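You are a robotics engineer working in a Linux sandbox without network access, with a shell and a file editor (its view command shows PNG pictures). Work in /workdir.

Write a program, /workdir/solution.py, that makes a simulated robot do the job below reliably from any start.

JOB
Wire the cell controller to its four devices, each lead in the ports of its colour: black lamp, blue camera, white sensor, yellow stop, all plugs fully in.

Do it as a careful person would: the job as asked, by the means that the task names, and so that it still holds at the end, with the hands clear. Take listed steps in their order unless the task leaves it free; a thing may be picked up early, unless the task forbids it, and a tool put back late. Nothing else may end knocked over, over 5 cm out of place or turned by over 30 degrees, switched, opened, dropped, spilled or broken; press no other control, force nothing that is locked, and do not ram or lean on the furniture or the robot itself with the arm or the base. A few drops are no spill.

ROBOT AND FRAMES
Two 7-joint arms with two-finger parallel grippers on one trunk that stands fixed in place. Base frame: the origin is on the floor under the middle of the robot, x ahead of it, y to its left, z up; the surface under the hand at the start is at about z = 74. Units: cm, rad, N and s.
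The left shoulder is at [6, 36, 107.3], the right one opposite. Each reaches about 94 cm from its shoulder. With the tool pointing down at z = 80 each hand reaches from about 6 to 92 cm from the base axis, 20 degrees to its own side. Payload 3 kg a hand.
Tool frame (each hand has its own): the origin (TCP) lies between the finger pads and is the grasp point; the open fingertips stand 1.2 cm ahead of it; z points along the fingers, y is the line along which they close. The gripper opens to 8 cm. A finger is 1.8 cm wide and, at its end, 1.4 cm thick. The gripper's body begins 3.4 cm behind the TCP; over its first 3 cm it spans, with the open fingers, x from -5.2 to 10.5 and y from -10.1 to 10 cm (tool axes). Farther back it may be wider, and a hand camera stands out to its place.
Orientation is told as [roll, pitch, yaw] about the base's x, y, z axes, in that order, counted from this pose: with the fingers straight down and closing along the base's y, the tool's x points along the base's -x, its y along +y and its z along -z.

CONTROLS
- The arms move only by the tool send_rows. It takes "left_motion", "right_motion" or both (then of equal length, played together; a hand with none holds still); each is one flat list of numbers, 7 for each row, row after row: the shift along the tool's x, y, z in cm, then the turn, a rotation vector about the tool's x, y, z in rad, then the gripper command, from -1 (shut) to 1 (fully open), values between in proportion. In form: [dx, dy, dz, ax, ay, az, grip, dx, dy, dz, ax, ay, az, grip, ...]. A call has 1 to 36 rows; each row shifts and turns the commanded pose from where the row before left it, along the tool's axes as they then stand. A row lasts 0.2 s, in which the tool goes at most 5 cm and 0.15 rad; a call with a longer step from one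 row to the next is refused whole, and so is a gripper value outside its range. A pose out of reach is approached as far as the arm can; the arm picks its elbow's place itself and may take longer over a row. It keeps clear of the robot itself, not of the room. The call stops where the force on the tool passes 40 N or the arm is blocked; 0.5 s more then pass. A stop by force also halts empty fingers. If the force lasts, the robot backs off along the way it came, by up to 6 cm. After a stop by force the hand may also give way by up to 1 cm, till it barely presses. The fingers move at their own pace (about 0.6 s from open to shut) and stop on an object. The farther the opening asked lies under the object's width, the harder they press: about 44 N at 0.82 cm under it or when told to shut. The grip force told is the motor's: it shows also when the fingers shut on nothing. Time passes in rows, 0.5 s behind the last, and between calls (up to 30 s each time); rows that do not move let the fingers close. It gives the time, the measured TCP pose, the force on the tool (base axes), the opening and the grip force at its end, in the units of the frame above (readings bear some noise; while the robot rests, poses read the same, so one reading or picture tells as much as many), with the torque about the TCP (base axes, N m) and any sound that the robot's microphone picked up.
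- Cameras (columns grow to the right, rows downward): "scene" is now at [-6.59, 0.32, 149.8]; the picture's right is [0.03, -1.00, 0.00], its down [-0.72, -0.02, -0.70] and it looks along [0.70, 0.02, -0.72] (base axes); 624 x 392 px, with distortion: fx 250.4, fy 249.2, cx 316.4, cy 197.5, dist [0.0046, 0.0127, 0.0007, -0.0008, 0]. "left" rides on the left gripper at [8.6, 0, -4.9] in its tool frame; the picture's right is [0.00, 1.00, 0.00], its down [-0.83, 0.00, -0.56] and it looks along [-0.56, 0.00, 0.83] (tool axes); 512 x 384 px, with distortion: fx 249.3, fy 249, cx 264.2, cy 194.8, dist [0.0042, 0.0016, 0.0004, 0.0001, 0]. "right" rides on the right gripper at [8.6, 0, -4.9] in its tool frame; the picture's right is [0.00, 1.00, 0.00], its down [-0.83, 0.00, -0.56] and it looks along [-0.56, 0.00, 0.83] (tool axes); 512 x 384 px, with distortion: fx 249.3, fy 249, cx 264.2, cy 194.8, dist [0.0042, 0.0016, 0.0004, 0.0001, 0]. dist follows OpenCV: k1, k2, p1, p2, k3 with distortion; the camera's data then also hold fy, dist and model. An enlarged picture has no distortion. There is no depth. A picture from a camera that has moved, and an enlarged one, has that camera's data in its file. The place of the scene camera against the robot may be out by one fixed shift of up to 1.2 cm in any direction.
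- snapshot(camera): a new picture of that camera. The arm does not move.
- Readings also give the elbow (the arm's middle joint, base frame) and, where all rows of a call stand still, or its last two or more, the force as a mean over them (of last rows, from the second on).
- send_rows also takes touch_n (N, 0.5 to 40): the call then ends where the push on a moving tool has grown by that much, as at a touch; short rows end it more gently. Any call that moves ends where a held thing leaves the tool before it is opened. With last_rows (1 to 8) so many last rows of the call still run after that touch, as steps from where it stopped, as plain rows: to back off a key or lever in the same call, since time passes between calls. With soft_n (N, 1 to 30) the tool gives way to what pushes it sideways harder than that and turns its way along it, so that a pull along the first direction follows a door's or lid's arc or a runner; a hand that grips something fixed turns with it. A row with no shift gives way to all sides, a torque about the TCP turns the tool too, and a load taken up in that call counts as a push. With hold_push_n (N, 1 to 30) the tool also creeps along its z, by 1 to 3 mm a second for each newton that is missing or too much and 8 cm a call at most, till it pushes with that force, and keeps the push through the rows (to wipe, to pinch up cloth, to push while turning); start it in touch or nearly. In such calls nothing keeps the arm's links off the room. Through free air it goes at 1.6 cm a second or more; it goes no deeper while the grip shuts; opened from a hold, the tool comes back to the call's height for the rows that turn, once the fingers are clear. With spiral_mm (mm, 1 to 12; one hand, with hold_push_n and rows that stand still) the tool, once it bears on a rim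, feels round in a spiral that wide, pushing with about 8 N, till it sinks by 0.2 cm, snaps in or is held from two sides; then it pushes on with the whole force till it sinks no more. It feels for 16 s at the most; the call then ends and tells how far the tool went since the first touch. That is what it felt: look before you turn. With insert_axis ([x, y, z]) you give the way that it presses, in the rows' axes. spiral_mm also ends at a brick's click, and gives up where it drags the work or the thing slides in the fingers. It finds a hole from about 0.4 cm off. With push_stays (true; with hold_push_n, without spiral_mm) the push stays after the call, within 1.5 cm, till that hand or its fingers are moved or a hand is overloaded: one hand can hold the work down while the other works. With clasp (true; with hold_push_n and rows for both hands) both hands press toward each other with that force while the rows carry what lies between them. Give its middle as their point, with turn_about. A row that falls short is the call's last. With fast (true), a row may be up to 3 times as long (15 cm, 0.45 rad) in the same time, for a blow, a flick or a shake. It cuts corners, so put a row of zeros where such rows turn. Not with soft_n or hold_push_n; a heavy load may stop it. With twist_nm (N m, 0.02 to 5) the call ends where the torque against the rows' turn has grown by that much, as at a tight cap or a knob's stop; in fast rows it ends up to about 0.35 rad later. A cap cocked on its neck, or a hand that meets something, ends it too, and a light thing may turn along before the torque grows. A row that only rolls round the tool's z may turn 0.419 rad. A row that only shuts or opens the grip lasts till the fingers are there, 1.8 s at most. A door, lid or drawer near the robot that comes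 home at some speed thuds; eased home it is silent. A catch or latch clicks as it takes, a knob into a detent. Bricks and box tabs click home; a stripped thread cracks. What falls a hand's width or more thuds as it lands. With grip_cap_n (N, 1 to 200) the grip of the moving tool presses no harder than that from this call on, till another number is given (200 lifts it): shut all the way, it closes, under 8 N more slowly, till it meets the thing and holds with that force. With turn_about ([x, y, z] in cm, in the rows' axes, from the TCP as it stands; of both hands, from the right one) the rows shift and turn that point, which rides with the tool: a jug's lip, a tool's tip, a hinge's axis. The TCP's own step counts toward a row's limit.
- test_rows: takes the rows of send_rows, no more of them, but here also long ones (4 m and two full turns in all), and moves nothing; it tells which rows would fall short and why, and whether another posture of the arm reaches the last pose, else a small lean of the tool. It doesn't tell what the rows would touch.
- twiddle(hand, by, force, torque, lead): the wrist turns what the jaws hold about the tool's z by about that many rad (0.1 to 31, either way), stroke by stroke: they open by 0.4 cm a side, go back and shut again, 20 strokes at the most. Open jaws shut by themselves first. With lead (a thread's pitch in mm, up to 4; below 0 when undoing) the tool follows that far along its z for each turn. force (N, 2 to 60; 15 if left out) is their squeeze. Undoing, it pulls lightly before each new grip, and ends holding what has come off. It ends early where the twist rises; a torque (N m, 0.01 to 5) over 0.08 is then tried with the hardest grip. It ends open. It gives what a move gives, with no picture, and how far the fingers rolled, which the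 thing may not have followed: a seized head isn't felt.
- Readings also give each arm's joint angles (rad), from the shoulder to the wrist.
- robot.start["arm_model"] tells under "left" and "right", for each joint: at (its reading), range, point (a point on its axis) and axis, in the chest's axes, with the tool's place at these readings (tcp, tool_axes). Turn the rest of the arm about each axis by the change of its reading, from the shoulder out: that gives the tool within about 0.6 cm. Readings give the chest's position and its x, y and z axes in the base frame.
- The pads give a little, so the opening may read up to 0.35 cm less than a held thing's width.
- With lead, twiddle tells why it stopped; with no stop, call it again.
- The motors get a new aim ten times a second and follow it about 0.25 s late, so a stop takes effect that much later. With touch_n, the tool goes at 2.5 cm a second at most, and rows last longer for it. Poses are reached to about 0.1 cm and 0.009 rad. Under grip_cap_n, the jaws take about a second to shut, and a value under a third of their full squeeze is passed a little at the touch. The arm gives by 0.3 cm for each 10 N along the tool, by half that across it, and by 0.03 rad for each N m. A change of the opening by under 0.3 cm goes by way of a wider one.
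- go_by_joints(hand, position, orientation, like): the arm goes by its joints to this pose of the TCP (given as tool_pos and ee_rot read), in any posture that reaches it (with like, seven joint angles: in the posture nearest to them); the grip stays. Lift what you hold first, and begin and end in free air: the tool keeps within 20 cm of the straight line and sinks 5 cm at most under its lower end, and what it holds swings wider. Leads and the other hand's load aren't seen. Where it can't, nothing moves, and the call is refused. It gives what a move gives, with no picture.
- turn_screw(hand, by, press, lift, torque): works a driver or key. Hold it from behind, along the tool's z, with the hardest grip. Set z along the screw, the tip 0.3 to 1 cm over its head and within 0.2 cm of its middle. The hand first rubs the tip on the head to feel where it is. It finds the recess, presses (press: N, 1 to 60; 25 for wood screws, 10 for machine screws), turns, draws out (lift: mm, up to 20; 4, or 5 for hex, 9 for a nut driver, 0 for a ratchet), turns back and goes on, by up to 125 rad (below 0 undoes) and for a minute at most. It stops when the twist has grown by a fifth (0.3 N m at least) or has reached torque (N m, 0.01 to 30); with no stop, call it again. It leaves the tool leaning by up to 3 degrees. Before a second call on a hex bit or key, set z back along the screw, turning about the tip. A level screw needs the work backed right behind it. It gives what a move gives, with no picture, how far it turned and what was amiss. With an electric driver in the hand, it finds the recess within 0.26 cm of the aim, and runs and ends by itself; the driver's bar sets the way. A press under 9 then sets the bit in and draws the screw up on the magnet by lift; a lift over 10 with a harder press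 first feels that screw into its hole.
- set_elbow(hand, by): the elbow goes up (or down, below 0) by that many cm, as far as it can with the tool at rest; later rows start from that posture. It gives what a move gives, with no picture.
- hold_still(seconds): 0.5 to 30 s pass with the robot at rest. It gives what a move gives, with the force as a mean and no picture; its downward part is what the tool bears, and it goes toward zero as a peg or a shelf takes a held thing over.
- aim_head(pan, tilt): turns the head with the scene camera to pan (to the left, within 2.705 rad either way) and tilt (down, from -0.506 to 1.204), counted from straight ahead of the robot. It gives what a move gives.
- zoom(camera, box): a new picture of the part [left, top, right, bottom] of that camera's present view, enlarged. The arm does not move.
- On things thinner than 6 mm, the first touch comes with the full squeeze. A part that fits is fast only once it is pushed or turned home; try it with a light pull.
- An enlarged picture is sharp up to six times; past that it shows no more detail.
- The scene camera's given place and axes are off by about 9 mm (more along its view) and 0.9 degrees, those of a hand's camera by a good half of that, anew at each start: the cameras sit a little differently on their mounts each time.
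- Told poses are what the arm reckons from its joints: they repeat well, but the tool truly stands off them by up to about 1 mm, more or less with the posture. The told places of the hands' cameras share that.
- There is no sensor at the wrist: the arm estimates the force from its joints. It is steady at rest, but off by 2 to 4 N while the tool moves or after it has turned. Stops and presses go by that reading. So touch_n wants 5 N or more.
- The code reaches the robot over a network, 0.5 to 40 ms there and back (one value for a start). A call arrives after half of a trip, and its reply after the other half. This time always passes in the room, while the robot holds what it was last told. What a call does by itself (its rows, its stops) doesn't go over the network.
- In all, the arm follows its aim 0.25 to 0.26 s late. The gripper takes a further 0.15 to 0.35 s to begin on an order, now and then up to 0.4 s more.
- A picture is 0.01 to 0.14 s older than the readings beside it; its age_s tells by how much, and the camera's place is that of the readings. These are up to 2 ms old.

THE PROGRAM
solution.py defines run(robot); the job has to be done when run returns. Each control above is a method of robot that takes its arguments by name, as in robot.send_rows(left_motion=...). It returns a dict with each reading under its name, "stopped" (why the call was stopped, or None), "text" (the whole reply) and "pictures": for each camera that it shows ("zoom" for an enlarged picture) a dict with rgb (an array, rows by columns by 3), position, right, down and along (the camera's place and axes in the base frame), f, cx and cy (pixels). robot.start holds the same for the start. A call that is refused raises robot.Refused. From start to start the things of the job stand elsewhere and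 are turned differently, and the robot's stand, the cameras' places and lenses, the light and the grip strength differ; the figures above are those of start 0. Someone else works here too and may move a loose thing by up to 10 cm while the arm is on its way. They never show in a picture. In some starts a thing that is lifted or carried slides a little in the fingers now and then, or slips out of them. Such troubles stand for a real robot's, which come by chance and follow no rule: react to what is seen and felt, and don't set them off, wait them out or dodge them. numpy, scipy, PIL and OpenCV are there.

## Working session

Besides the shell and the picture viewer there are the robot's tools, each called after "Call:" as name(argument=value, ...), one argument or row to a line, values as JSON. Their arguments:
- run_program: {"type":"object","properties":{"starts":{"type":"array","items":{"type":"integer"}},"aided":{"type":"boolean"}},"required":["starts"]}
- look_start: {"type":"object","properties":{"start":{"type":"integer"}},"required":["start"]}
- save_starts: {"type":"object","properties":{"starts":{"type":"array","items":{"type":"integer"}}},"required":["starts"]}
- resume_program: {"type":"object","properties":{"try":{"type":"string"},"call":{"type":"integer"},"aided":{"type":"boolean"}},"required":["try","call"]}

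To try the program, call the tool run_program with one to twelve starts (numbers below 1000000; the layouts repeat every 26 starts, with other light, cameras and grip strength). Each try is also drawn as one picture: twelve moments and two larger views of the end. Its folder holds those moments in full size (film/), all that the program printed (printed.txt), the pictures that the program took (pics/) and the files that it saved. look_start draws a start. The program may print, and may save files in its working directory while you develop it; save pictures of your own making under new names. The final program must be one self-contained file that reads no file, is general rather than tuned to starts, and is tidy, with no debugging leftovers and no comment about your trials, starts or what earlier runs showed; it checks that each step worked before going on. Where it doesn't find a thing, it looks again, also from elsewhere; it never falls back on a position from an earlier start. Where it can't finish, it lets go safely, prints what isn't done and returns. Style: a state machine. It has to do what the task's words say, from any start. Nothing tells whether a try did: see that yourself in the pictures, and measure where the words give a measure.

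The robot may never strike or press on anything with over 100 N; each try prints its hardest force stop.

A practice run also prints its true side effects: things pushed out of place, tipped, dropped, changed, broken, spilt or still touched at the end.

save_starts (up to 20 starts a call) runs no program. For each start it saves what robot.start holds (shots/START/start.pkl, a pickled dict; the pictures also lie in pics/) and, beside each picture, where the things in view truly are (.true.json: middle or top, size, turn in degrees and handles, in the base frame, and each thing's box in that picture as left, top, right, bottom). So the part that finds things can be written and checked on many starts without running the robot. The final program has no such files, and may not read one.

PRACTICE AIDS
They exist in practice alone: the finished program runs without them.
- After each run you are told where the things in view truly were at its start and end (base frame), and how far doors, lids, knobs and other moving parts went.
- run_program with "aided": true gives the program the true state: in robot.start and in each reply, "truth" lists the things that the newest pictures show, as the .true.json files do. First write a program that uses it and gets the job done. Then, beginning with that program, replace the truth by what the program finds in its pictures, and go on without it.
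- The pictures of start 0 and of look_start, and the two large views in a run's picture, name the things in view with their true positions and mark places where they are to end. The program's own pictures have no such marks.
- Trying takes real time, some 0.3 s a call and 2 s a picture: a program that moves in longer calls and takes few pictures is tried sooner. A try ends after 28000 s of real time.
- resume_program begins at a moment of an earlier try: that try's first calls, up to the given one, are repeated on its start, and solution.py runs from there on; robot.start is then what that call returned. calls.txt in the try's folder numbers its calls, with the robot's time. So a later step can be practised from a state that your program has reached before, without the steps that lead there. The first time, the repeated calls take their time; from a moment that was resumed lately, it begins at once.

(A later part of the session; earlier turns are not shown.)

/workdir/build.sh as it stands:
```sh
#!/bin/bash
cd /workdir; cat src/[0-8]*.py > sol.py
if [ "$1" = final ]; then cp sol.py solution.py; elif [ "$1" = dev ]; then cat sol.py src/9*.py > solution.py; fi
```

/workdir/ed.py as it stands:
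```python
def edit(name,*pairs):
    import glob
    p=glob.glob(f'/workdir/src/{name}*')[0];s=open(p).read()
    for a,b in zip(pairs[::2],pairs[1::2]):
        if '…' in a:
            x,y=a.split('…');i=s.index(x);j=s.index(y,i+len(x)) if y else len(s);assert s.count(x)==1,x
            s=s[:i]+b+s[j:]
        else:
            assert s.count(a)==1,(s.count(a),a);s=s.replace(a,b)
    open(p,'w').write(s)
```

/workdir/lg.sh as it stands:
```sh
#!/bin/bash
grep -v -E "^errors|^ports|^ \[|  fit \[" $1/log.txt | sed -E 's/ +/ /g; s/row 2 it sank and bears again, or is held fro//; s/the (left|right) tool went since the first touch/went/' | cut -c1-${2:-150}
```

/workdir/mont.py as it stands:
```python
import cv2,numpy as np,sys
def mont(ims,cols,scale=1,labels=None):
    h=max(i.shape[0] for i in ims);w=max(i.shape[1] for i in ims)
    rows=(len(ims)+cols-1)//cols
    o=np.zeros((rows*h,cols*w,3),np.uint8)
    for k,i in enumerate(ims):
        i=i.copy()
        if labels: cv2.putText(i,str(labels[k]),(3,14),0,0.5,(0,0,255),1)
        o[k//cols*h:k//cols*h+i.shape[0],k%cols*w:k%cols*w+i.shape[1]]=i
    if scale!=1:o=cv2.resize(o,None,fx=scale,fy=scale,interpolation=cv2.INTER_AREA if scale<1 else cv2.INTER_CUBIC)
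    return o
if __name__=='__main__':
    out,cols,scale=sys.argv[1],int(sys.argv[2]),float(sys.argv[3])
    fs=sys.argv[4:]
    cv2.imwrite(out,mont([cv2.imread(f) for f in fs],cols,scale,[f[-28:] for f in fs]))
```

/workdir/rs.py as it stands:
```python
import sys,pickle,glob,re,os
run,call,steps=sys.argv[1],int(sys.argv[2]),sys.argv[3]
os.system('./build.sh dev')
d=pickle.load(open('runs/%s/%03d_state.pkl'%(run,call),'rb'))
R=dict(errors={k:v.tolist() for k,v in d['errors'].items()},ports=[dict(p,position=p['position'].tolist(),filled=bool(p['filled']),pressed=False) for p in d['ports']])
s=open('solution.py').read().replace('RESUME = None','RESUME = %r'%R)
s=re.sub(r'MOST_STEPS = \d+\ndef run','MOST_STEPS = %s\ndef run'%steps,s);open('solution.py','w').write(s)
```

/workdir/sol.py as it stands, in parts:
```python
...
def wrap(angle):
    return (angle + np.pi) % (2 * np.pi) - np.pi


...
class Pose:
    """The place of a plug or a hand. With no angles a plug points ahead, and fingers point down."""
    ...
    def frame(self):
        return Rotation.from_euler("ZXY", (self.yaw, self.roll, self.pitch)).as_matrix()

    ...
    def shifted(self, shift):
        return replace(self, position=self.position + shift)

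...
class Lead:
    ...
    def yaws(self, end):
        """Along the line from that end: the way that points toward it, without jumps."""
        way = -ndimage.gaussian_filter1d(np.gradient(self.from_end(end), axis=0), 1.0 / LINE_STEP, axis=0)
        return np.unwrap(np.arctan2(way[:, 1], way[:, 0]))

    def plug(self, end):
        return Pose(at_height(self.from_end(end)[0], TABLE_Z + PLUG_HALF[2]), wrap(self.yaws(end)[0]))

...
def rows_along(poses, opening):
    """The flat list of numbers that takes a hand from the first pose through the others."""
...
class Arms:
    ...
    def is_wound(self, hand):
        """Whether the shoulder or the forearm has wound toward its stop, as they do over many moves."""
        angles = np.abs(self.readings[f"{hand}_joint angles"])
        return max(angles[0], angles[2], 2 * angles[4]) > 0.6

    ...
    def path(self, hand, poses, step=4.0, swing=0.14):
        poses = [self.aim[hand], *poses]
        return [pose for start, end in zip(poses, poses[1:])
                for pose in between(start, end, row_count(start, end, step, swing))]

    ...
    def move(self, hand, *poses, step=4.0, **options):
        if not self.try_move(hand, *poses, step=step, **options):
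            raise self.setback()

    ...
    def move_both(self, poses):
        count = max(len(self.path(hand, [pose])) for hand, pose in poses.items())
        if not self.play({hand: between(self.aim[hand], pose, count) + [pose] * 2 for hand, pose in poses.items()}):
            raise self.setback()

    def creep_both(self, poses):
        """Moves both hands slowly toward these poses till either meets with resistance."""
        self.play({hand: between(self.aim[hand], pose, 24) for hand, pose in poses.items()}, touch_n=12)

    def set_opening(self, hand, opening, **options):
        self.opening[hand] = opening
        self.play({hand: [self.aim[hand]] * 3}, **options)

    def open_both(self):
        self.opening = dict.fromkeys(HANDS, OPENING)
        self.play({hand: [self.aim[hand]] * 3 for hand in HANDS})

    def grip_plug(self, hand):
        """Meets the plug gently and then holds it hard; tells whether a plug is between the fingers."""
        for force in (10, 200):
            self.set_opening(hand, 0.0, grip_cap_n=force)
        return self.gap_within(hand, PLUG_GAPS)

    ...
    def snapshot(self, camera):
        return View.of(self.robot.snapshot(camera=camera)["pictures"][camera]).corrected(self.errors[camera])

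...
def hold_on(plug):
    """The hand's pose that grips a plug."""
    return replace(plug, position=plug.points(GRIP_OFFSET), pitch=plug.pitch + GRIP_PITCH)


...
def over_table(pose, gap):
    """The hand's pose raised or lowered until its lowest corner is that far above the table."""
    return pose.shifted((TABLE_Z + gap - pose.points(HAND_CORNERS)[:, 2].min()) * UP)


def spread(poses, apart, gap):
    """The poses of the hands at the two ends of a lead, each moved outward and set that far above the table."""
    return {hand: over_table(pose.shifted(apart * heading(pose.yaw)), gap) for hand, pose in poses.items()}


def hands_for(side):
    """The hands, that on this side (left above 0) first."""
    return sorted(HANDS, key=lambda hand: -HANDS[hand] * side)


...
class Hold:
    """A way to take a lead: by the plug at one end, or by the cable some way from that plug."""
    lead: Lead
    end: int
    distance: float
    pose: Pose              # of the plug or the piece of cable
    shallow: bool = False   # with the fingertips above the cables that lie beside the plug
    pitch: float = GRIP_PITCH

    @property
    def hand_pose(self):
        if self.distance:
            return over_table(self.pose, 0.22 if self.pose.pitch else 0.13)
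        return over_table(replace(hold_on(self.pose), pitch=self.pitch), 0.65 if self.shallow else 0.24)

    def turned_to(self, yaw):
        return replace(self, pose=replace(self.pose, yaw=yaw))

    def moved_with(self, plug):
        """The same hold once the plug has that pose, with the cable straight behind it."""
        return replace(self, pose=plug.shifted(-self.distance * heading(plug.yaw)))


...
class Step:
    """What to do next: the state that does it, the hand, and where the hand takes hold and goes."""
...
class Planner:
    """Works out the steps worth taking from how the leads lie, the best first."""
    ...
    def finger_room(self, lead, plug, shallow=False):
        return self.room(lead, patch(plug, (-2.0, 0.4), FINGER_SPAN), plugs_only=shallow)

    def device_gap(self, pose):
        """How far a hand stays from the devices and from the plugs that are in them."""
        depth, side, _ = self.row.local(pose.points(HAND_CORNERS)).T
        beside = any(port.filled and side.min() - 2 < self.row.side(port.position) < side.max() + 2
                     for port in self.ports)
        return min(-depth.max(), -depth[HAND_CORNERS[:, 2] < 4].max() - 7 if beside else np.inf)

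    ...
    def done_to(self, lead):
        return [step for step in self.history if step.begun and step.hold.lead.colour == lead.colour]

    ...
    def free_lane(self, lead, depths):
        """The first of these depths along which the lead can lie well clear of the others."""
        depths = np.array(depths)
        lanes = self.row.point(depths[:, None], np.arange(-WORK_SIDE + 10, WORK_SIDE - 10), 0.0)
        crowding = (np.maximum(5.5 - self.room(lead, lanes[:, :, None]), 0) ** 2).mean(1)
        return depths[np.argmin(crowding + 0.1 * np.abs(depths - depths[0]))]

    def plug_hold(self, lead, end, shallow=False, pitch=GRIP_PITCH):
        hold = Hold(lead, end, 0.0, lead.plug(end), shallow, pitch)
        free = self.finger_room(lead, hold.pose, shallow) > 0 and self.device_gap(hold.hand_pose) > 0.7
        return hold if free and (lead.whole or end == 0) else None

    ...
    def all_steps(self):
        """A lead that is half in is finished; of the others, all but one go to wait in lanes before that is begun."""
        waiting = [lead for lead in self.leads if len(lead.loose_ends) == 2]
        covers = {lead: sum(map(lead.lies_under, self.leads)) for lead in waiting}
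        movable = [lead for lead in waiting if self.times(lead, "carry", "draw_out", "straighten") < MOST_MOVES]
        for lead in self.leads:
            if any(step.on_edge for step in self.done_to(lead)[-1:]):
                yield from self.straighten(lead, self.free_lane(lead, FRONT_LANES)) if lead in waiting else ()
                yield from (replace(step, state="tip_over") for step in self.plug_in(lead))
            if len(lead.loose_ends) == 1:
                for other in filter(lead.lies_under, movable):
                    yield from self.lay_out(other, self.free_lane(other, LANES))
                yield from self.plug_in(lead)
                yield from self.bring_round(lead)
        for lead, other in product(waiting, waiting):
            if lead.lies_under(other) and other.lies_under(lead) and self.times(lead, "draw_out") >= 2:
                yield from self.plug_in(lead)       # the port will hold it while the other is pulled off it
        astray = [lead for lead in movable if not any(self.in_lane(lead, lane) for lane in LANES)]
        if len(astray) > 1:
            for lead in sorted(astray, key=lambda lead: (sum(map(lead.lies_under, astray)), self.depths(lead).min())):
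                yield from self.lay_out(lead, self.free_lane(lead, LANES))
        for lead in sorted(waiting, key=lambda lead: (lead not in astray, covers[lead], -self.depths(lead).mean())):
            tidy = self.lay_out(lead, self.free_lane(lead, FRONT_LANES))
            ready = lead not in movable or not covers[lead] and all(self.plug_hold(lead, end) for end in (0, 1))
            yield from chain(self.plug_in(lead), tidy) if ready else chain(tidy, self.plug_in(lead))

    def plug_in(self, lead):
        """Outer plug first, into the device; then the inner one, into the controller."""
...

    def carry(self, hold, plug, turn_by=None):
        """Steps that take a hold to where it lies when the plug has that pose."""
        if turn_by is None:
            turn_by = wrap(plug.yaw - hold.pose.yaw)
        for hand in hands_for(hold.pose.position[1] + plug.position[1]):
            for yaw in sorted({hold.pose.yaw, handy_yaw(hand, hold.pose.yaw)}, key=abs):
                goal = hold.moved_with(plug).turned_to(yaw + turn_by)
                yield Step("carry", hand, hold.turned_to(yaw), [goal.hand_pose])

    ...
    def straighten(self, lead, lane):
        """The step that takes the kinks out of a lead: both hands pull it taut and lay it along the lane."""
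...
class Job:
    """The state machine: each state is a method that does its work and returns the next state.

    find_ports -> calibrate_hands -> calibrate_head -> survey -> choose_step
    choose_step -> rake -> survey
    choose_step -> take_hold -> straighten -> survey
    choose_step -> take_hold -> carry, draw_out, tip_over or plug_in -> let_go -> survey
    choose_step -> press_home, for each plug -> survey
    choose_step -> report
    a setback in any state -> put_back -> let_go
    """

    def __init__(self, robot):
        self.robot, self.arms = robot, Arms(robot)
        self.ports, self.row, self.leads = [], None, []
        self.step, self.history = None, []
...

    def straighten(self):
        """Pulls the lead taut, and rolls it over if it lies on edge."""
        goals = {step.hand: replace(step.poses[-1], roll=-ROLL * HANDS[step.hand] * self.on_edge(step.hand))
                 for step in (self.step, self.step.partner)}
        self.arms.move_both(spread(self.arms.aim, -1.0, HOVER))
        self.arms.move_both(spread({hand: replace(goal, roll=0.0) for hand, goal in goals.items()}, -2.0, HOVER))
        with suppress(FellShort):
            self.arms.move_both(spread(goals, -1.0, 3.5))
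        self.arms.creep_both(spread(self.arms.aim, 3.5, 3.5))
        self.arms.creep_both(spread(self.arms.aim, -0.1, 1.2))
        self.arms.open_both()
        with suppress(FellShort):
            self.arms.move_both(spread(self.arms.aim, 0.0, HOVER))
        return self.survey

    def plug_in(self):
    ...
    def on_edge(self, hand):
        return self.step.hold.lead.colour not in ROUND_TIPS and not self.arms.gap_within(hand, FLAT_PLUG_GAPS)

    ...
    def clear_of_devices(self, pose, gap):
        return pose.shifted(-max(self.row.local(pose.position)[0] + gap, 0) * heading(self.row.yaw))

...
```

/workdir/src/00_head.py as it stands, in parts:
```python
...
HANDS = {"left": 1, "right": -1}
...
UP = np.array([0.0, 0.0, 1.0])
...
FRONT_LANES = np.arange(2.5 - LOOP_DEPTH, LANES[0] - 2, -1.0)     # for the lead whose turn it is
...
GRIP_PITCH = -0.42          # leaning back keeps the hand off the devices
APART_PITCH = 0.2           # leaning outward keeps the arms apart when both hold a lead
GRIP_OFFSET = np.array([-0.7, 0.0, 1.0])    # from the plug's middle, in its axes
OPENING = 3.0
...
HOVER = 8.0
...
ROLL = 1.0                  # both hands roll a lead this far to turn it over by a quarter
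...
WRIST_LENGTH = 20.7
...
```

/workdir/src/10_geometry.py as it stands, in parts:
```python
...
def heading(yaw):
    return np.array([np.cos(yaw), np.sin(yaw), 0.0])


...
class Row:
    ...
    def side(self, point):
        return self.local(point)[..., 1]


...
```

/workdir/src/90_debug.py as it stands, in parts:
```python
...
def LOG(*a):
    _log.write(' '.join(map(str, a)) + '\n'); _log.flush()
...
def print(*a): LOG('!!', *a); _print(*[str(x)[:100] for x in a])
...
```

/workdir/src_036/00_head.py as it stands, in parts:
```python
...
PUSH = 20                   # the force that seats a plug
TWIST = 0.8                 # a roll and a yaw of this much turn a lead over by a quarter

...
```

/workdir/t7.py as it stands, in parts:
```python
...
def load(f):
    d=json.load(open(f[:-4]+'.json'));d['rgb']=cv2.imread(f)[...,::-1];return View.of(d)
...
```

View /workdir/v/a.png

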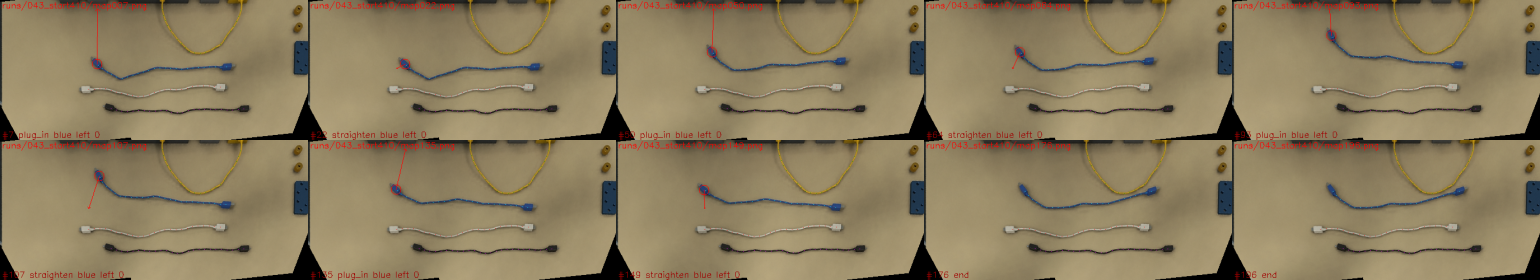

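```bash
cd /workdir; cat > src/91_test.py <<'EOF'
ARCH, LEAN = 15.0, 0.7
def tip_over(self):
    with suppress(FellShort):
        self.arms.move(self.step.hand, *self.step.poses, step=2.0)
    LOG('joints', self.arms.readings[self.step.hand + '_joint angles'], self.arms.readings[self.step.hand + '_elbow'])
    self.arms.snapshot('scene')
    return self.let_go
Job.tip_over = tip_over
def all_steps(s):
    lead = next(l for l in s.leads if l.colour == 'blue')
    i = len(lead.line) // 2
    pose = Pose(lead.line[i], wrap(lead.yaws(0)[i]))
    for hand in hands_for(pose.position[1]):
        yaw = wrap(2 * (pose.yaw + HANDS[hand] * 1.2)) / 2 - HANDS[hand] * 1.2
        hold = Hold(lead, 0, 24.0, pose).turned_to(yaw)
        arcs = [replace(hold.pose, roll=r * HANDS[hand]) for r in (0, LEAN / 2, LEAN)]
        yield Step('tip_over', hand, hold, [a.shifted(ARCH * a.frame[:, 2]) for a in arcs])
Planner.all_steps = all_steps
Job.to_press = lambda s: []
EOF
python3 rs.py 042_start410 67 3
```

```text
(no output)
```

Call:
resume_program(
  try="042_start410",
  call=600,
)

```text
start 410: the program crashed; ended at 1013 s after 40 calls; force stops 0; side effects: none; picture: runs/044_start410/film.png
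truly, at the start (base frame, cm): yellow lead middle [49.8, 5.8, 74.3]; yellow plug middle [48.0, 30.7, 74.7], turned 4.0 degrees; yellow plug middle [51.3, -19.1, 74.7], turned -176.0 degrees; blue lead middle [69.6, 10.7, 74.3]; blue plug middle [67.5, 34.7, 74.7], turned 5.0 degrees; blue plug middle [71.9, -13.4, 74.7], turned -175.0 degrees; black lead middle [68.4, -7.2, 74.3]; black plug middle [62.8, 16.1, 74.7], turned 13.0 degrees; black plug middle [73.8, -30.6, 74.7], turned -167.0 degrees; white lead middle [67.4, -1.0, 74.3]; white plug middle [69.6, 22.8, 74.7], turned -5.0 degrees; white plug middle [65.5, -24.9, 74.7], turned 175.0 degrees; palm cover middle [57.0, -52.9, 74.4], turned -2.0 degrees
truly, at the end (base frame, cm): yellow lead middle [64.6, -16.5, 75.9]; yellow plug middle [76.5, -3.0, 78.0], turned -90.0 degrees; yellow plug middle [76.5, -30.0, 78.0], turned -90.0 degrees; blue lead middle [32.2, -3.8, 74.8]; blue plug middle [43.7, 7.0, 74.8], turned 45.0 degrees; blue plug middle [43.4, -17.2, 75.1], turned 82.0 degrees; black lead middle [29.7, -6.9, 74.3]; black plug middle [35.7, 12.3, 74.7], turned -66.0 degrees; black plug middle [38.1, -27.8, 74.7], turned -152.0 degrees; white lead middle [42.6, 1.0, 74.5]; white plug middle [45.4, -22.4, 75.0], turned 14.0 degrees; white plug middle [45.8, 24.2, 74.7], turned 173.0 degrees; palm cover middle [57.0, -52.9, 74.4], turned -2.0 degrees; thumb nut middle [67.5, -51.5, 74.7], turned 90.0 degrees; gripper palm middle [55.7, -65.0, 76.0], turned -87.0 degrees; thumb nut middle [73.7, -51.5, 74.7], turned 90.0 degrees
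Traceback (most recent call last):
  File "solution.py", line 1582, in all_steps
    lead = next(l for l in s.leads if l.colour == 'blue')
StopIteration

The above exception was the direct cause of the following exception:

Traceback (most recent call last):
  File "solution.py", line 1571, in run
    JOB.run()
    ~~~~~~~^^
  File "solution.py", line 1194, in run
    state = state()
  File "solution.py", line 1549, in g
    r = f(s)
  File "solution.py", line 1258, in choose_step
    self.step = next(filter(self.in_reach, planner.steps()), None) if len(self.history) < MOST_STEPS else None
                                           ~~~~~~~~~~~~~^^
  File "solution.py", line 1019, in steps
    return sorted(self.all_steps(), key=lambda step: step.awkward + sum(map(step.repeats, self.history)) // 2)
RuntimeError: generator raised StopIteration
```

```bash
cd /workdir && ./lg.sh runs/044_start410 170; python3 mont.py v/a.png 4 0.62 $(ls runs/044_start410/pics/*[em].png | tail -12)
```

```text
#7 t=964 tip_over blue right d=24.0 [53.55 -1.67 1.62] -> [43.89 -2.11 1.62] 
joints [0.757, 0.237, -0.01, 2.426, -1.768, 0.436, 0.789] [17.28, -25.5, 136.12]
#21 t=986 tip_over blue right d=24.0 [38.15 -3.49 1.57] -> [28.49 -3.44 1.57] K<B W<B 
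joints [0.428, 0.023, 0.651, 2.733, -1.557, 0.616, 0.942] [10.6, -28.39, 138.71]
```

View /workdir/v/a.png

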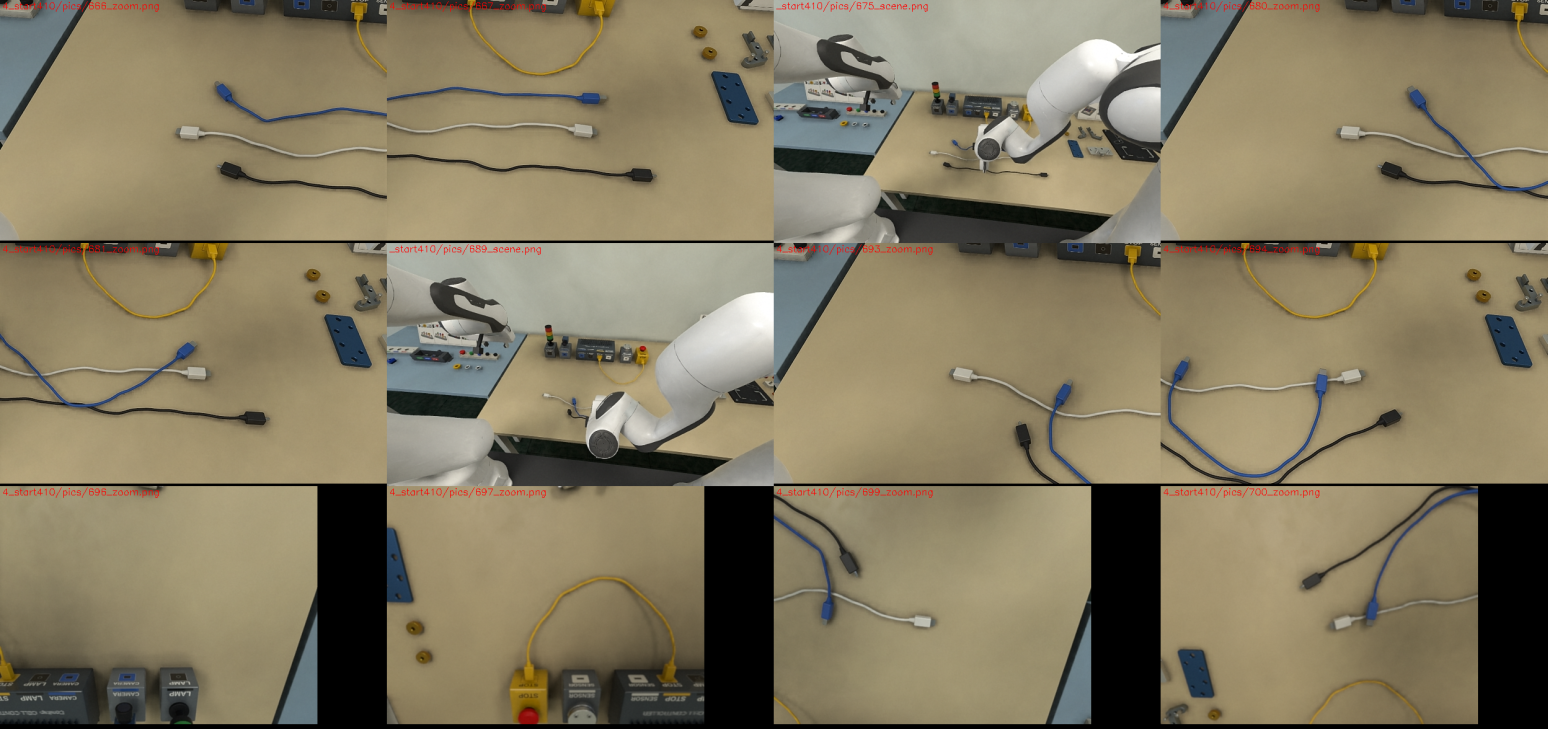

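```bash
cd /workdir && rm src/91_test.py; cat > e1.py <<'EOF'
from ed import edit
edit('00', '''APART_PITCH = 0.2           # leaning outward keeps the arms apart when both hold a lead
''', '', '''ROLL = 1.0 …

# The arms''', '''TWIST = 0.8                 # a roll and a yaw of this much turn a lead over by a quarter''')
edit('60', '''    pitch: float = GRIP_PITCH
''', '''    facing: float = 0.0     # the hand's yaw against the plug's
''',
'''        return over_table(replace(hold_on(self.pose), pitch=self.pitch), 0.65 if self.shallow else 0.24)
''', '''        return over_table(hold_on(self.pose.turned(self.facing)), 0.65 if self.shallow else 0.24)
''',
'''    def plug_hold(self, lead, end, shallow=False, pitch=GRIP_PITCH):…        return hold if free''',
'''    def plug_hold(self, lead, end, shallow=False, facing=0.0):
        hold = Hold(lead, end, 0.0, lead.plug(end), shallow, facing)
        free = self.finger_room(lead, hold.pose.turned(facing), shallow) > 0 and self.device_gap(hold.hand_pose) > 0.7
''',
'''        """The step that takes the kinks out…        if all(holds)''',
'''        """The step that pulls the kinks out of a lead. The hands face each other, which keeps the elbows apart."""
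        sides = self.row.side(lead.line[[0, -1]])
        holds = [self.plug_hold(lead, end, False, -way * np.pi) or self.plug_hold(lead, end, True, -way * np.pi)
                 for end, way in zip(np.argsort(-sides), HANDS.values())]
''',
'pose.shifted(apart * heading(pose.yaw))', 'pose.shifted(-apart * heading(pose.yaw))',
'''            if any(step.on_edge for step in self.done_to(lead)[-1:]):…            if len(lead.loose_ends) == 1:''',
'''            yield from self.turn_over(lead)
''',
'''    def carry(self, hold, plug''', '''    def turn_over(self, lead):
        """Steps for a lead that was last found on edge: it is straightened, as a kink would roll it back, and twisted."""
        for last in self.done_to(lead)[-1:]:
            if last.on_edge and last.state != "straighten" and len(lead.loose_ends) == 2:
                yield from self.straighten(lead, self.free_lane(lead, FRONT_LANES))
            if last.on_edge:
                yield from (replace(step, state="tip_over") for step in self.plug_in(lead))

    def carry(self, hold, plug''')
edit('70',
'''    def straighten(self):…    def plug_in''',
'''    def straighten(self):
        goals = {step.hand: step.poses[-1] for step in (self.step, self.step.partner)}
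        self.step.on_edge = self.on_edge(self.step.hand)
        self.arms.move_both(spread(self.arms.aim, -1.0, HOVER))
        self.arms.move_both(spread(goals, -2.0, HOVER))
        self.arms.move_both(spread(goals, -1.0, 3.0))
        self.arms.creep_both(spread(goals, 2.5, 3.0))
        self.arms.creep_both(spread(self.arms.aim, -0.15, 0.7))
        return self.let_go

''',
'''    choose_step -> take_hold -> straighten -> survey
    choose_step -> take_hold -> carry, draw_out, tip_over or plug_in -> let_go -> survey
''', '''    choose_step -> take_hold -> carry, draw_out, straighten, tip_over or plug_in -> let_go -> survey
''')
edit('50', '''    def open_both(self):…    def grip_plug''', '')
EOF
python3 e1.py; sed -n '92,125p' src/10_geometry.py
```

```text
@dataclass
class Pose:
    """The place of a plug or a hand. With no angles a plug points ahead, and fingers point down."""
    position: np.ndarray
    yaw: float = 0.0
    pitch: float = 0.0
    roll: float = 0.0

    @classmethod
    def of(cls, numbers):
        return cls(np.array(numbers[:3], float), *numbers[3:])

    @property
    def numbers(self):
        return np.array([*self.position, self.yaw, self.pitch, self.roll])

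    @property
    def frame(self):
        return Rotation.from_euler("ZXY", (self.yaw, self.roll, self.pitch)).as_matrix()

    @property
    def tool_axes(self):
        return self.frame @ FINGERS_DOWN

    def points(self, local):
        return self.position + np.asarray(local) @ self.frame.T

    def shifted(self, shift):
        return replace(self, position=self.position + shift)

    def is_near(self, other, distance):
        return np.linalg.norm(self.position - other.position) < distance
```

```bash
cd /workdir && cat > e1.py <<'EOF'
from ed import edit
edit('10', '''    def is_near(''', '''    def turned(self, angle):
        return replace(self, yaw=self.yaw + angle)

    def is_near(''')
edit('90', '''            if name == 'go_by_joints':''', '''            if name == 'send_rows' and k.get('touch_n') == 12: LOG('     elbows', r['left_elbow'], r['right_elbow'])
            if name == 'go_by_joints':''')
EOF
python3 e1.py; python3 rs.py 042_start410 67 9
```

```text
(no output)
```

Call:
resume_program(
  try="042_start410",
  call=600,
)

```text
start 410: the program ran to its end; ended at 1285 s after 202 calls; force stops 0; side effects: none; picture: runs/045_start410/film.png
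truly, at the start (base frame, cm): yellow lead middle [49.8, 5.8, 74.3]; yellow plug middle [48.0, 30.7, 74.7], turned 4.0 degrees; yellow plug middle [51.3, -19.1, 74.7], turned -176.0 degrees; blue lead middle [69.6, 10.7, 74.3]; blue plug middle [67.5, 34.7, 74.7], turned 5.0 degrees; blue plug middle [71.9, -13.4, 74.7], turned -175.0 degrees; black lead middle [68.4, -7.2, 74.3]; black plug middle [62.8, 16.1, 74.7], turned 13.0 degrees; black plug middle [73.8, -30.6, 74.7], turned -167.0 degrees; white lead middle [67.4, -1.0, 74.3]; white plug middle [69.6, 22.8, 74.7], turned -5.0 degrees; white plug middle [65.5, -24.9, 74.7], turned 175.0 degrees; palm cover middle [57.0, -52.9, 74.4], turned -2.0 degrees
truly, at the end (base frame, cm): yellow lead middle [64.6, -16.5, 75.9]; yellow plug middle [76.5, -3.0, 78.0], turned -90.0 degrees; yellow plug middle [76.5, -30.0, 78.0], turned -90.0 degrees; blue lead middle [53.9, -2.1, 74.7]; blue plug middle [53.4, 21.0, 74.8], turned -23.0 degrees; blue plug middle [55.2, -26.1, 74.8], turned -119.0 degrees; black lead middle [38.2, -8.0, 74.3]; black plug middle [39.1, 15.9, 74.7], turned -16.0 degrees; black plug middle [38.5, -31.9, 74.7], turned -178.0 degrees; white lead middle [45.2, 0.3, 74.7]; white plug middle [46.2, -23.5, 74.7], turned -3.0 degrees; white plug middle [45.6, 24.1, 74.7], turned -179.0 degrees; palm cover middle [57.0, -52.9, 74.4], turned -2.0 degrees; thumb nut middle [67.5, -51.5, 74.7], turned 90.0 degrees; gripper palm middle [55.7, -65.0, 76.0], turned -87.0 degrees; thumb nut middle [73.7, -51.5, 74.7], turned 90.0 degrees
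Not done: these plugs are not fully in: white, white, blue, blue, black, black.
steps 9 setbacks 0
```

```bash
cd /workdir && ./lg.sh runs/045_start410 170; python3 mont.py v/a.png 5 0.56 runs/045_start410/map*.png
```

```text
#7 t=964 plug_in blue left d=0.0 [54.93 20.13 0.86] -> [74.73 19.92 0. ] 
 gap 1.35 z 75.63
#22 t=983 straighten blue left d=0.0 [54.93 20.13 0.86] -> [53.43 24.63 -1.57] 
 gap 1.35 z 75.68
 gap 1.35 z 75.73
 elbows [26.3, 33.5, 132.81] [26.39, -33.49, 132.71]
 #40 row 15 changed by as much as was asked; the c {} [53.37, 24.75, 78.45] [-0.4, -5.7, 0.2]
 elbows [27.89, 33.42, 131.4] [27.9, -33.5, 131.4]
#49 t=1028 tip_over blue left d=0.0 [52.93 22.73 1.22] -> [74.73 19.92 0. ] 
 gap 1.35 z 75.72
#59 tip_over
#66 t=1062 plug_in blue left d=0.0 [56.53 22.94 0.88] -> [74.73 19.92 0. ] 
 gap 1.35 z 75.67
#81 t=1080 straighten blue left d=0.0 [56.33 22.94 0.91] -> [53.43 24.63 -1.57] 
 gap 1.35 z 75.7
 gap 1.35 z 75.68
 elbows [26.39, 33.69, 132.7] [26.21, -32.69, 132.79]
 #99 row 14 changed by as much as was asked; the c {} [53.4, 24.69, 78.4] [-0.6, -5.6, -0.8]
 elbows [27.89, 33.6, 131.38] [27.81, -32.6, 131.41]
#108 t=1125 tip_over blue left d=0.0 [53.53 22.73 1.23] -> [74.73 19.92 0. ] 
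 gap 1.35 z 75.72
#118 tip_over
#125 t=1157 plug_in blue left d=0.0 [ 53.76 -23.07 -1.57] -> [74.74 8.6 0. ] 
 gap 1.35 z 75.71
#139 t=1176 straighten blue left d=0.0 [51.13 24.13 1.14] -> [53.43 24.63 -1.57] 
 gap 1.35 z 75.68
 gap 1.35 z 75.7
 elbows [26.31, 33.4, 132.79] [26.09, -32.49, 132.81]
 #157 row 14 changed by as much as was asked; the c {} [53.34, 24.57, 78.41] [0.1, -3.8, -1.5]
 elbows [27.91, 33.52, 131.39] [27.69, -32.41, 131.49]
#166 t=1220 tip_over blue left d=0.0 [ 54.16 -24.87 -1.62] -> [74.74 8.6 0. ] 
 gap 1.35 z 75.7
 no reach left hand: row 4, 5, 6 (row 4: the arm is stretched; short by 0.1 cm and 0.262 rad; no clear posture reaches the 
#177 tip_over
!! Not done: these plugs are not fully in: white, white, blue, blue, black, black.
```

View /workdir/v/a.png

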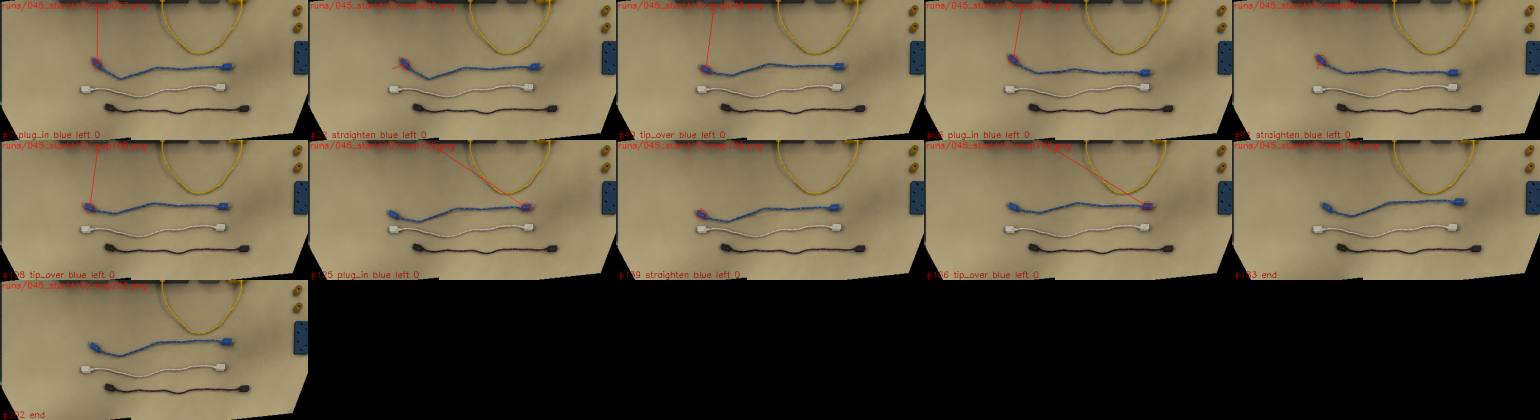

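```bash
cd /workdir && cat > e1.py <<'EOF'
from ed import edit
edit('70',
'''        self.step.on_edge = self.on_edge(self.step.hand)
        self.arms.move_both''', '''        self.arms.move_both''',
'''        self.arms.creep_both(spread(self.arms.aim, -0.15, 0.7))
        return self.let_go
''', '''        self.arms.creep_both(spread(self.arms.aim, -0.15, 0.4))
        return self.roll_over if any(map(self.on_edge, HANDS)) else self.let_go

    def roll_over(self):
        """One hand rolls the lead by a quarter turn; the other lets its plug follow, and then keeps it flat."""
        self.tries["roll over"] += 1
        roller, keeper = hands_for((-1) ** self.tries["roll over"])
        start = self.arms.aim[roller]
        raised = over_table(start.shifted(2.5 * heading(start.yaw)), HOVER)
        self.arms.set_opening(keeper, OPENING)
        with suppress(FellShort):
            self.arms.move(roller, raised, over_table(replace(raised, roll=ROLL * HANDS[roller]), 2.0), step=2.0)
        self.arms.grip_plug(keeper)
        self.arms.move(roller, raised, start.shifted(UP), step=2.0)
        self.arms.set_opening(roller, OPENING)
        return self.let_go
''')
edit('00', '''TWIST = 0.8                 # a roll and a yaw of this much turn a lead over by a quarter''',
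'''ROLL = 1.4                  # a roll that turns a lead from its edge onto its flat
TWIST = 0.8                 # without the other hand's help, a roll and a yaw of this much''')
edit('60', '''    def turn_over(self, lead):…    def carry(self, hold, plug''', '''    def turn_over(self, lead):
        """Steps that roll a lead onto its flat, if it was last found on edge."""
        if any(step.on_edge for step in self.done_to(lead)[-1:]):
            if len(lead.loose_ends) == 2:
                yield from self.straighten(lead, self.free_lane(lead, FRONT_LANES))
            yield from (replace(step, state="tip_over") for step in self.plug_in(lead))

''')
edit('90', "k.get('touch_n') == 12", "k.get('grip_cap_n') == 200 and JOB.step and JOB.step.partner and JOB.step.begun", "r['right_elbow'])", "r['right_elbow'], r['left_finger_gap'], r['right_finger_gap'], r['left_joint angles'][3], r['right_joint angles'][3])")
EOF
python3 e1.py; python3 rs.py 042_start410 67 7
```

```text
(no output)
```

Call:
resume_program(
  try="042_start410",
  call=600,
)

```text
start 410: the program ran to its end; ended at 1269 s after 189 calls; force stops 0; side effects: none; picture: runs/046_start410/film.png
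truly, at the start (base frame, cm): yellow lead middle [49.8, 5.8, 74.3]; yellow plug middle [48.0, 30.7, 74.7], turned 4.0 degrees; yellow plug middle [51.3, -19.1, 74.7], turned -176.0 degrees; blue lead middle [69.6, 10.7, 74.3]; blue plug middle [67.5, 34.7, 74.7], turned 5.0 degrees; blue plug middle [71.9, -13.4, 74.7], turned -175.0 degrees; black lead middle [68.4, -7.2, 74.3]; black plug middle [62.8, 16.1, 74.7], turned 13.0 degrees; black plug middle [73.8, -30.6, 74.7], turned -167.0 degrees; white lead middle [67.4, -1.0, 74.3]; white plug middle [69.6, 22.8, 74.7], turned -5.0 degrees; white plug middle [65.5, -24.9, 74.7], turned 175.0 degrees; palm cover middle [57.0, -52.9, 74.4], turned -2.0 degrees
truly, at the end (base frame, cm): yellow lead middle [64.5, -16.5, 75.9]; yellow plug middle [76.5, -3.0, 78.0], turned -90.0 degrees; yellow plug middle [76.5, -30.0, 78.0], turned -90.0 degrees; blue lead middle [54.9, -0.7, 74.7]; blue plug middle [53.7, 23.0, 74.8], turned -51.0 degrees; blue plug middle [53.5, -24.6, 74.8], turned -147.0 degrees; black lead middle [38.2, -8.0, 74.3]; black plug middle [39.1, 15.9, 74.7], turned -16.0 degrees; black plug middle [38.5, -31.9, 74.7], turned -178.0 degrees; white lead middle [45.2, 0.3, 74.7]; white plug middle [46.2, -23.5, 74.7], turned -3.0 degrees; white plug middle [45.6, 24.1, 74.7], turned -179.0 degrees; palm cover middle [57.0, -52.9, 74.4], turned -2.0 degrees; thumb nut middle [67.5, -51.5, 74.7], turned 90.0 degrees; gripper palm middle [55.7, -65.0, 76.0], turned -87.0 degrees; thumb nut middle [73.7, -51.5, 74.7], turned 90.0 degrees
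Not done: these plugs are not fully in: white, white, blue, blue, black, black.
steps 7 setbacks 0
```

```bash
cd /workdir && ./lg.sh runs/046_start410 170; python3 mont.py v/a.png 5 0.56 runs/046_start410/map*.png
```

```text
#7 t=964 plug_in blue left d=0.0 [54.93 20.13 0.86] -> [74.73 19.92 0. ] 
 gap 1.35 z 75.66
#22 t=983 straighten blue left d=0.0 [54.93 20.13 0.86] -> [53.43 24.63 -1.57] 
 gap 1.35 z 75.67
 gap 1.35 z 75.7
 #40 row 14 changed by as much as was asked; the c {} [53.34, 24.7, 78.44] [-1.2, -4.8, -0.2]
 #43 miss [ 0.13 -0.32 -0.45 0. -0. 0.36] [1.642, 0.78, -1.203, 2.649, 2.85, 1.019, -3.639] ['joint 5, 7 at its end']
 #44 miss [ 0.13 -0.32 -0.47 -0. -0. 0.36] [1.641, 0.78, -1.203, 2.649, 2.848, 1.019, -3.639] []
 elbows [28.18, 33.52, 131.18] [12.01, -11.19, 127.71] 1.32 1.35 2.334 2.649
 gap 1.32 z 75.88
#57 t=1047 plug_in blue left d=0.0 [54.13 22.93 1.3 ] -> [74.73 19.92 0. ] 
 gap 1.35 z 75.73
#72 t=1069 straighten blue left d=0.0 [53.93 22.93 1.36] -> [53.43 24.63 -1.57] 
 gap 1.35 z 75.75
 gap 1.35 z 75.77
 #90 row 15 changed by as much as was asked; the c {} [53.35, 24.81, 78.46] [0.5, -6.1, 0.5]
 #93 miss [ 0.16 0.19 -0.46 -0.02 0.02 -0.35] [1.649, 0.787, -1.203, 2.651, 2.855, 1.021, -3.643] ['joint 5, 7 at its end']
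 #94 miss [ 0.14 0.19 -0.5 -0.02 0.02 -0.35] [1.649, 0.787, -1.203, 2.651, 2.855, 1.021, -3.643] []
 elbows [11.69, 10.98, 127.48] [28.2, -33.79, 131.2] 1.35 1.32 2.651 2.339
 gap 1.32 z 75.89
#107 t=1132 plug_in blue left d=0.0 [54.13 23.73 1.33] -> [74.73 19.92 0. ] 
 gap 1.35 z 75.82
#122 t=1152 straighten blue left d=0.0 [54.13 23.73 1.3 ] -> [53.43 24.63 -1.57] 
 gap 1.35 z 75.66
 gap 1.35 z 75.66
 #140 row 14 changed by as much as was asked; the c {} [53.37, 24.63, 78.44] [-0.1, -6.1, 0.4]
 #143 miss [ 0.06 -0.31 -0.37 0. 0. 0.36] [1.648, 0.771, -1.204, 2.648, 2.855, 0.997, -3.641] ['joint 5, 7 at its end']
 #144 miss [ 0.06 -0.3 -0.37 0. 0.01 0.36] [1.648, 0.771, -1.206, 2.646, 2.854, 0.995, -3.641] []
 elbows [28.09, 33.21, 131.19] [11.81, -11.28, 127.91] 1.32 1.35 2.332 2.648
 gap 1.32 z 75.9
#157 t=1214 plug_in blue left d=0.0 [ 53.96 -24.67 -1.75] -> [74.74 8.6 0. ] 
 gap 1.35 z 75.74
!! Not done: these plugs are not fully in: white, white, blue, blue, black, black.
```

View /workdir/v/a.png

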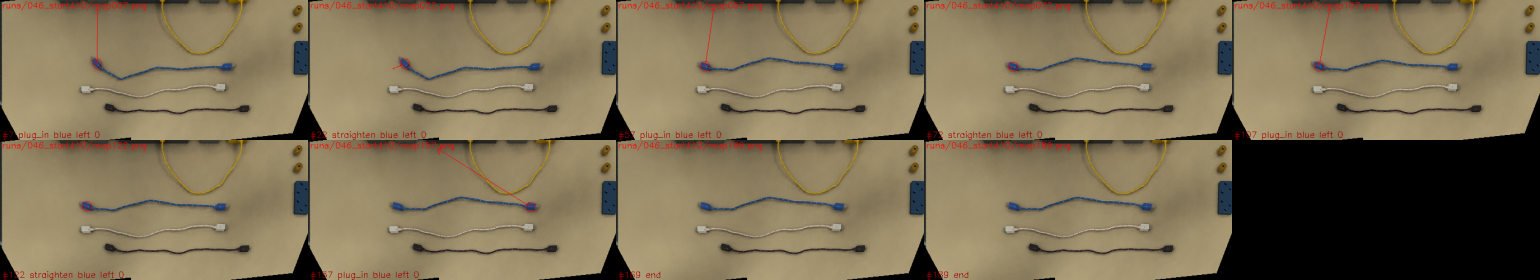

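```bash
cd /workdir && cat > src/91_test.py <<'EOF'
def choose_step(s):
    LOG([j['range'] for j in s.robot.start['arm_model']['right']['joints']] if 'arm_model' in s.robot.start and 'joints' in s.robot.start['arm_model']['right'] else list(s.robot.start))
    r0 = s.robot._r
    for yaw in (1.57,):
      for x, y in ((40, -22), (46, -22), (53, -22), (60, -22), (66, -22), (53, -10), (60, -10), (46, -10)):
        out = []
        for sign in (-1, 1):
            base = over_table(Pose(np.array([53., y, 80]), yaw, GRIP_PITCH), HOVER)
            poses = [base] + [Pose(np.array([x, y, 87.]), yaw, GRIP_PITCH, sign * r) for r in np.arange(0, 1.81, .1)]
            pre = s.arms.path('right', poses[:1], 30, .8)
            t = r0.test_rows(right_motion=rows_along([s.arms.aim['right']] + pre + poses[1:], 3))['text']
            m = re.search(r'row (\d+)', t) if 'fall short' in t else None
            out.append('%.1f %s' % ((int(m.group(1)) - len(pre) - 2) * .1, t[t.index('(row'):][8:45]) if m else 'all')
        LOG(yaw, x, y, 'toward robot:', out[0], '| away:', out[1])
Job.choose_step = choose_step
EOF
python3 rs.py 042_start410 67 7; python3 -c "
import pickle,glob;d=pickle.load(open(glob.glob('shots/*/start.pkl')[0],'rb'));print(str(d['arm_model']['right'])[:1500])"
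```

```text
{'at': [0.13561, -0.10629, 0.09599, 2.23524, 0.01344, 1.0102, 0.22288], 'range': [[-2.86234, 2.86234], [-1.72788, 1.72788], [-2.86234, 2.86234], [0.10472, 3.03687], [-2.86234, 2.86234], [-0.57596, 3.12414], [-3.64774, 2.07694]], 'point': [[6.0, -36.0, 0.0], [6.0, -36.0, 0.0], [2.68, -36.45, 31.42], [10.66, -34.57, 32.29], [46.65, -26.24, 18.93], [46.65, -26.24, 18.93], [55.24, -24.27, 8.25]], 'axis': [[0.0, 0.0, 1.0], [-0.1352, 0.9908, 0.0], [-0.105, -0.0143, 0.9944], [-0.229, 0.9734, -0.0102], [0.8266, 0.1889, -0.5301], [-0.222, 0.975, 0.0013], [0.0015, 0.0017, -1.0]], 'slides': [False, False, False, False, False, False, False], 'tcp': [55.26, -24.25, -1.75], 'tool_axes': [[-1.0, -0.001, -0.0015], [-0.001, 1.0, 0.0017], [0.0015, 0.0017, -1.0]]}
```

Call:
resume_program(
  try="042_start410",
  call=600,
)

```text
start 410: the program ran to its end; ended at 965 s after 22 calls; force stops 0; side effects: none; picture: runs/047_start410/film.png
truly, at the start (base frame, cm): yellow lead middle [49.8, 5.8, 74.3]; yellow plug middle [48.0, 30.7, 74.7], turned 4.0 degrees; yellow plug middle [51.3, -19.1, 74.7], turned -176.0 degrees; blue lead middle [69.6, 10.7, 74.3]; blue plug middle [67.5, 34.7, 74.7], turned 5.0 degrees; blue plug middle [71.9, -13.4, 74.7], turned -175.0 degrees; black lead middle [68.4, -7.2, 74.3]; black plug middle [62.8, 16.1, 74.7], turned 13.0 degrees; black plug middle [73.8, -30.6, 74.7], turned -167.0 degrees; white lead middle [67.4, -1.0, 74.3]; white plug middle [69.6, 22.8, 74.7], turned -5.0 degrees; white plug middle [65.5, -24.9, 74.7], turned 175.0 degrees; palm cover middle [57.0, -52.9, 74.4], turned -2.0 degrees
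truly, at the end (base frame, cm): yellow lead middle [64.6, -16.5, 75.9]; yellow plug middle [76.5, -3.0, 78.0], turned -90.0 degrees; yellow plug middle [76.5, -30.0, 78.0], turned -90.0 degrees; blue lead middle [52.3, -2.0, 74.7]; blue plug middle [54.8, 20.4, 74.8], turned -48.0 degrees; blue plug middle [53.4, -26.0, 74.8], turned -157.0 degrees; black lead middle [38.2, -8.0, 74.3]; black plug middle [39.1, 15.9, 74.7], turned -16.0 degrees; black plug middle [38.5, -31.9, 74.7], turned -178.0 degrees; white lead middle [45.2, 0.3, 74.7]; white plug middle [46.2, -23.5, 74.7], turned -3.0 degrees; white plug middle [45.6, 24.1, 74.7], turned -179.0 degrees; palm cover middle [57.0, -52.9, 74.4], turned -2.0 degrees; thumb nut middle [67.5, -51.5, 74.7], turned 90.0 degrees; gripper palm middle [55.7, -65.0, 76.0], turned -87.0 degrees; thumb nut middle [73.7, -51.5, 74.7], turned 90.0 degrees
steps 0 setbacks 0
```

```bash
cd /workdir && tail -8 runs/047_start410/log.txt
```

```text
1.57 40 -22 toward robot: 0.9  joint 5, 7 at its end (1 is at the s | away: all
1.57 46 -22 toward robot: 1.0  joint 5, 7 at its end (1 is at the s | away: all
1.57 53 -22 toward robot: 1.1  joint 5, 7 at its end (1 is at the s | away: all
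1.57 60 -22 toward robot: 1.1  joint 5, 7 at its end (1 is at the s | away: 1.6  the arm is stretched; short by 0.0 c
1.57 66 -22 toward robot: 1.2  joint 5, 7 at its end (1 is at the s | away: 1.1  the arm is stretched; short by 0.1 c
1.57 53 -10 toward robot: 1.0  joint 2, 5 at its end (1 is at the s | away: all
1.57 60 -10 toward robot: 1.0  joint 5 at its end (1 is at the shou | away: 1.5  the arm is stretched; short by 0.0 c
1.57 46 -10 toward robot: 0.9  joint 5 at its end (1 is at the shou | away: all
```

```bash
cd /workdir && rm src/91_test.py && cat > e1.py <<'EOF'
from ed import edit
edit('70',
'''        raised = over_table(start.shifted(2.5 * heading(start.yaw)), HOVER)
''', '''        raised = over_table(self.clear_of_devices(start.shifted(3.5 * heading(start.yaw)), WRIST_LENGTH + 8), HOVER)
''', 'roll=ROLL * HANDS[roller]), 2.0)', 'roll=-ROLL * HANDS[roller]), 2.5)')
edit('00', 'ROLL = 1.4 ', 'ROLL = 1.65')
EOF
python3 e1.py; python3 rs.py 042_start410 67 5
```

```text
(no output)
```

Call:
resume_program(
  try="042_start410",
  call=600,
)

```text
start 410: the program ran to its end; ended at 1169 s after 122 calls; force stops 0; side effects: none; picture: runs/048_start410/film.png
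truly, at the start (base frame, cm): yellow lead middle [49.8, 5.8, 74.3]; yellow plug middle [48.0, 30.7, 74.7], turned 4.0 degrees; yellow plug middle [51.3, -19.1, 74.7], turned -176.0 degrees; blue lead middle [69.6, 10.7, 74.3]; blue plug middle [67.5, 34.7, 74.7], turned 5.0 degrees; blue plug middle [71.9, -13.4, 74.7], turned -175.0 degrees; black lead middle [68.4, -7.2, 74.3]; black plug middle [62.8, 16.1, 74.7], turned 13.0 degrees; black plug middle [73.8, -30.6, 74.7], turned -167.0 degrees; white lead middle [67.4, -1.0, 74.3]; white plug middle [69.6, 22.8, 74.7], turned -5.0 degrees; white plug middle [65.5, -24.9, 74.7], turned 175.0 degrees; palm cover middle [57.0, -52.9, 74.4], turned -2.0 degrees
truly, at the end (base frame, cm): yellow lead middle [64.6, -16.5, 75.9]; yellow plug middle [76.5, -3.0, 78.0], turned -90.0 degrees; yellow plug middle [76.5, -30.0, 78.0], turned -90.0 degrees; blue lead middle [44.9, 17.5, 74.8]; blue plug middle [56.7, 35.8, 74.8], turned -174.0 degrees; blue plug middle [47.1, -1.5, 75.1], turned 114.0 degrees; black lead middle [38.2, -8.0, 74.3]; black plug middle [39.1, 15.9, 74.7], turned -16.0 degrees; black plug middle [38.5, -31.9, 74.7], turned -178.0 degrees; white lead middle [44.8, 0.8, 74.7]; white plug middle [44.8, -22.6, 74.7], turned -16.0 degrees; white plug middle [46.9, 24.0, 74.7], turned 171.0 degrees; palm cover middle [57.0, -52.9, 74.4], turned -2.0 degrees; thumb nut middle [67.5, -51.5, 74.7], turned 90.0 degrees; gripper palm middle [55.7, -65.0, 76.0], turned -87.0 degrees; thumb nut middle [73.7, -51.5, 74.7], turned 90.0 degrees
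roll_over: an arm fell short of its aim
Not done: these plugs are not fully in: white, white, blue, blue, black, black.
steps 5 setbacks 1
```

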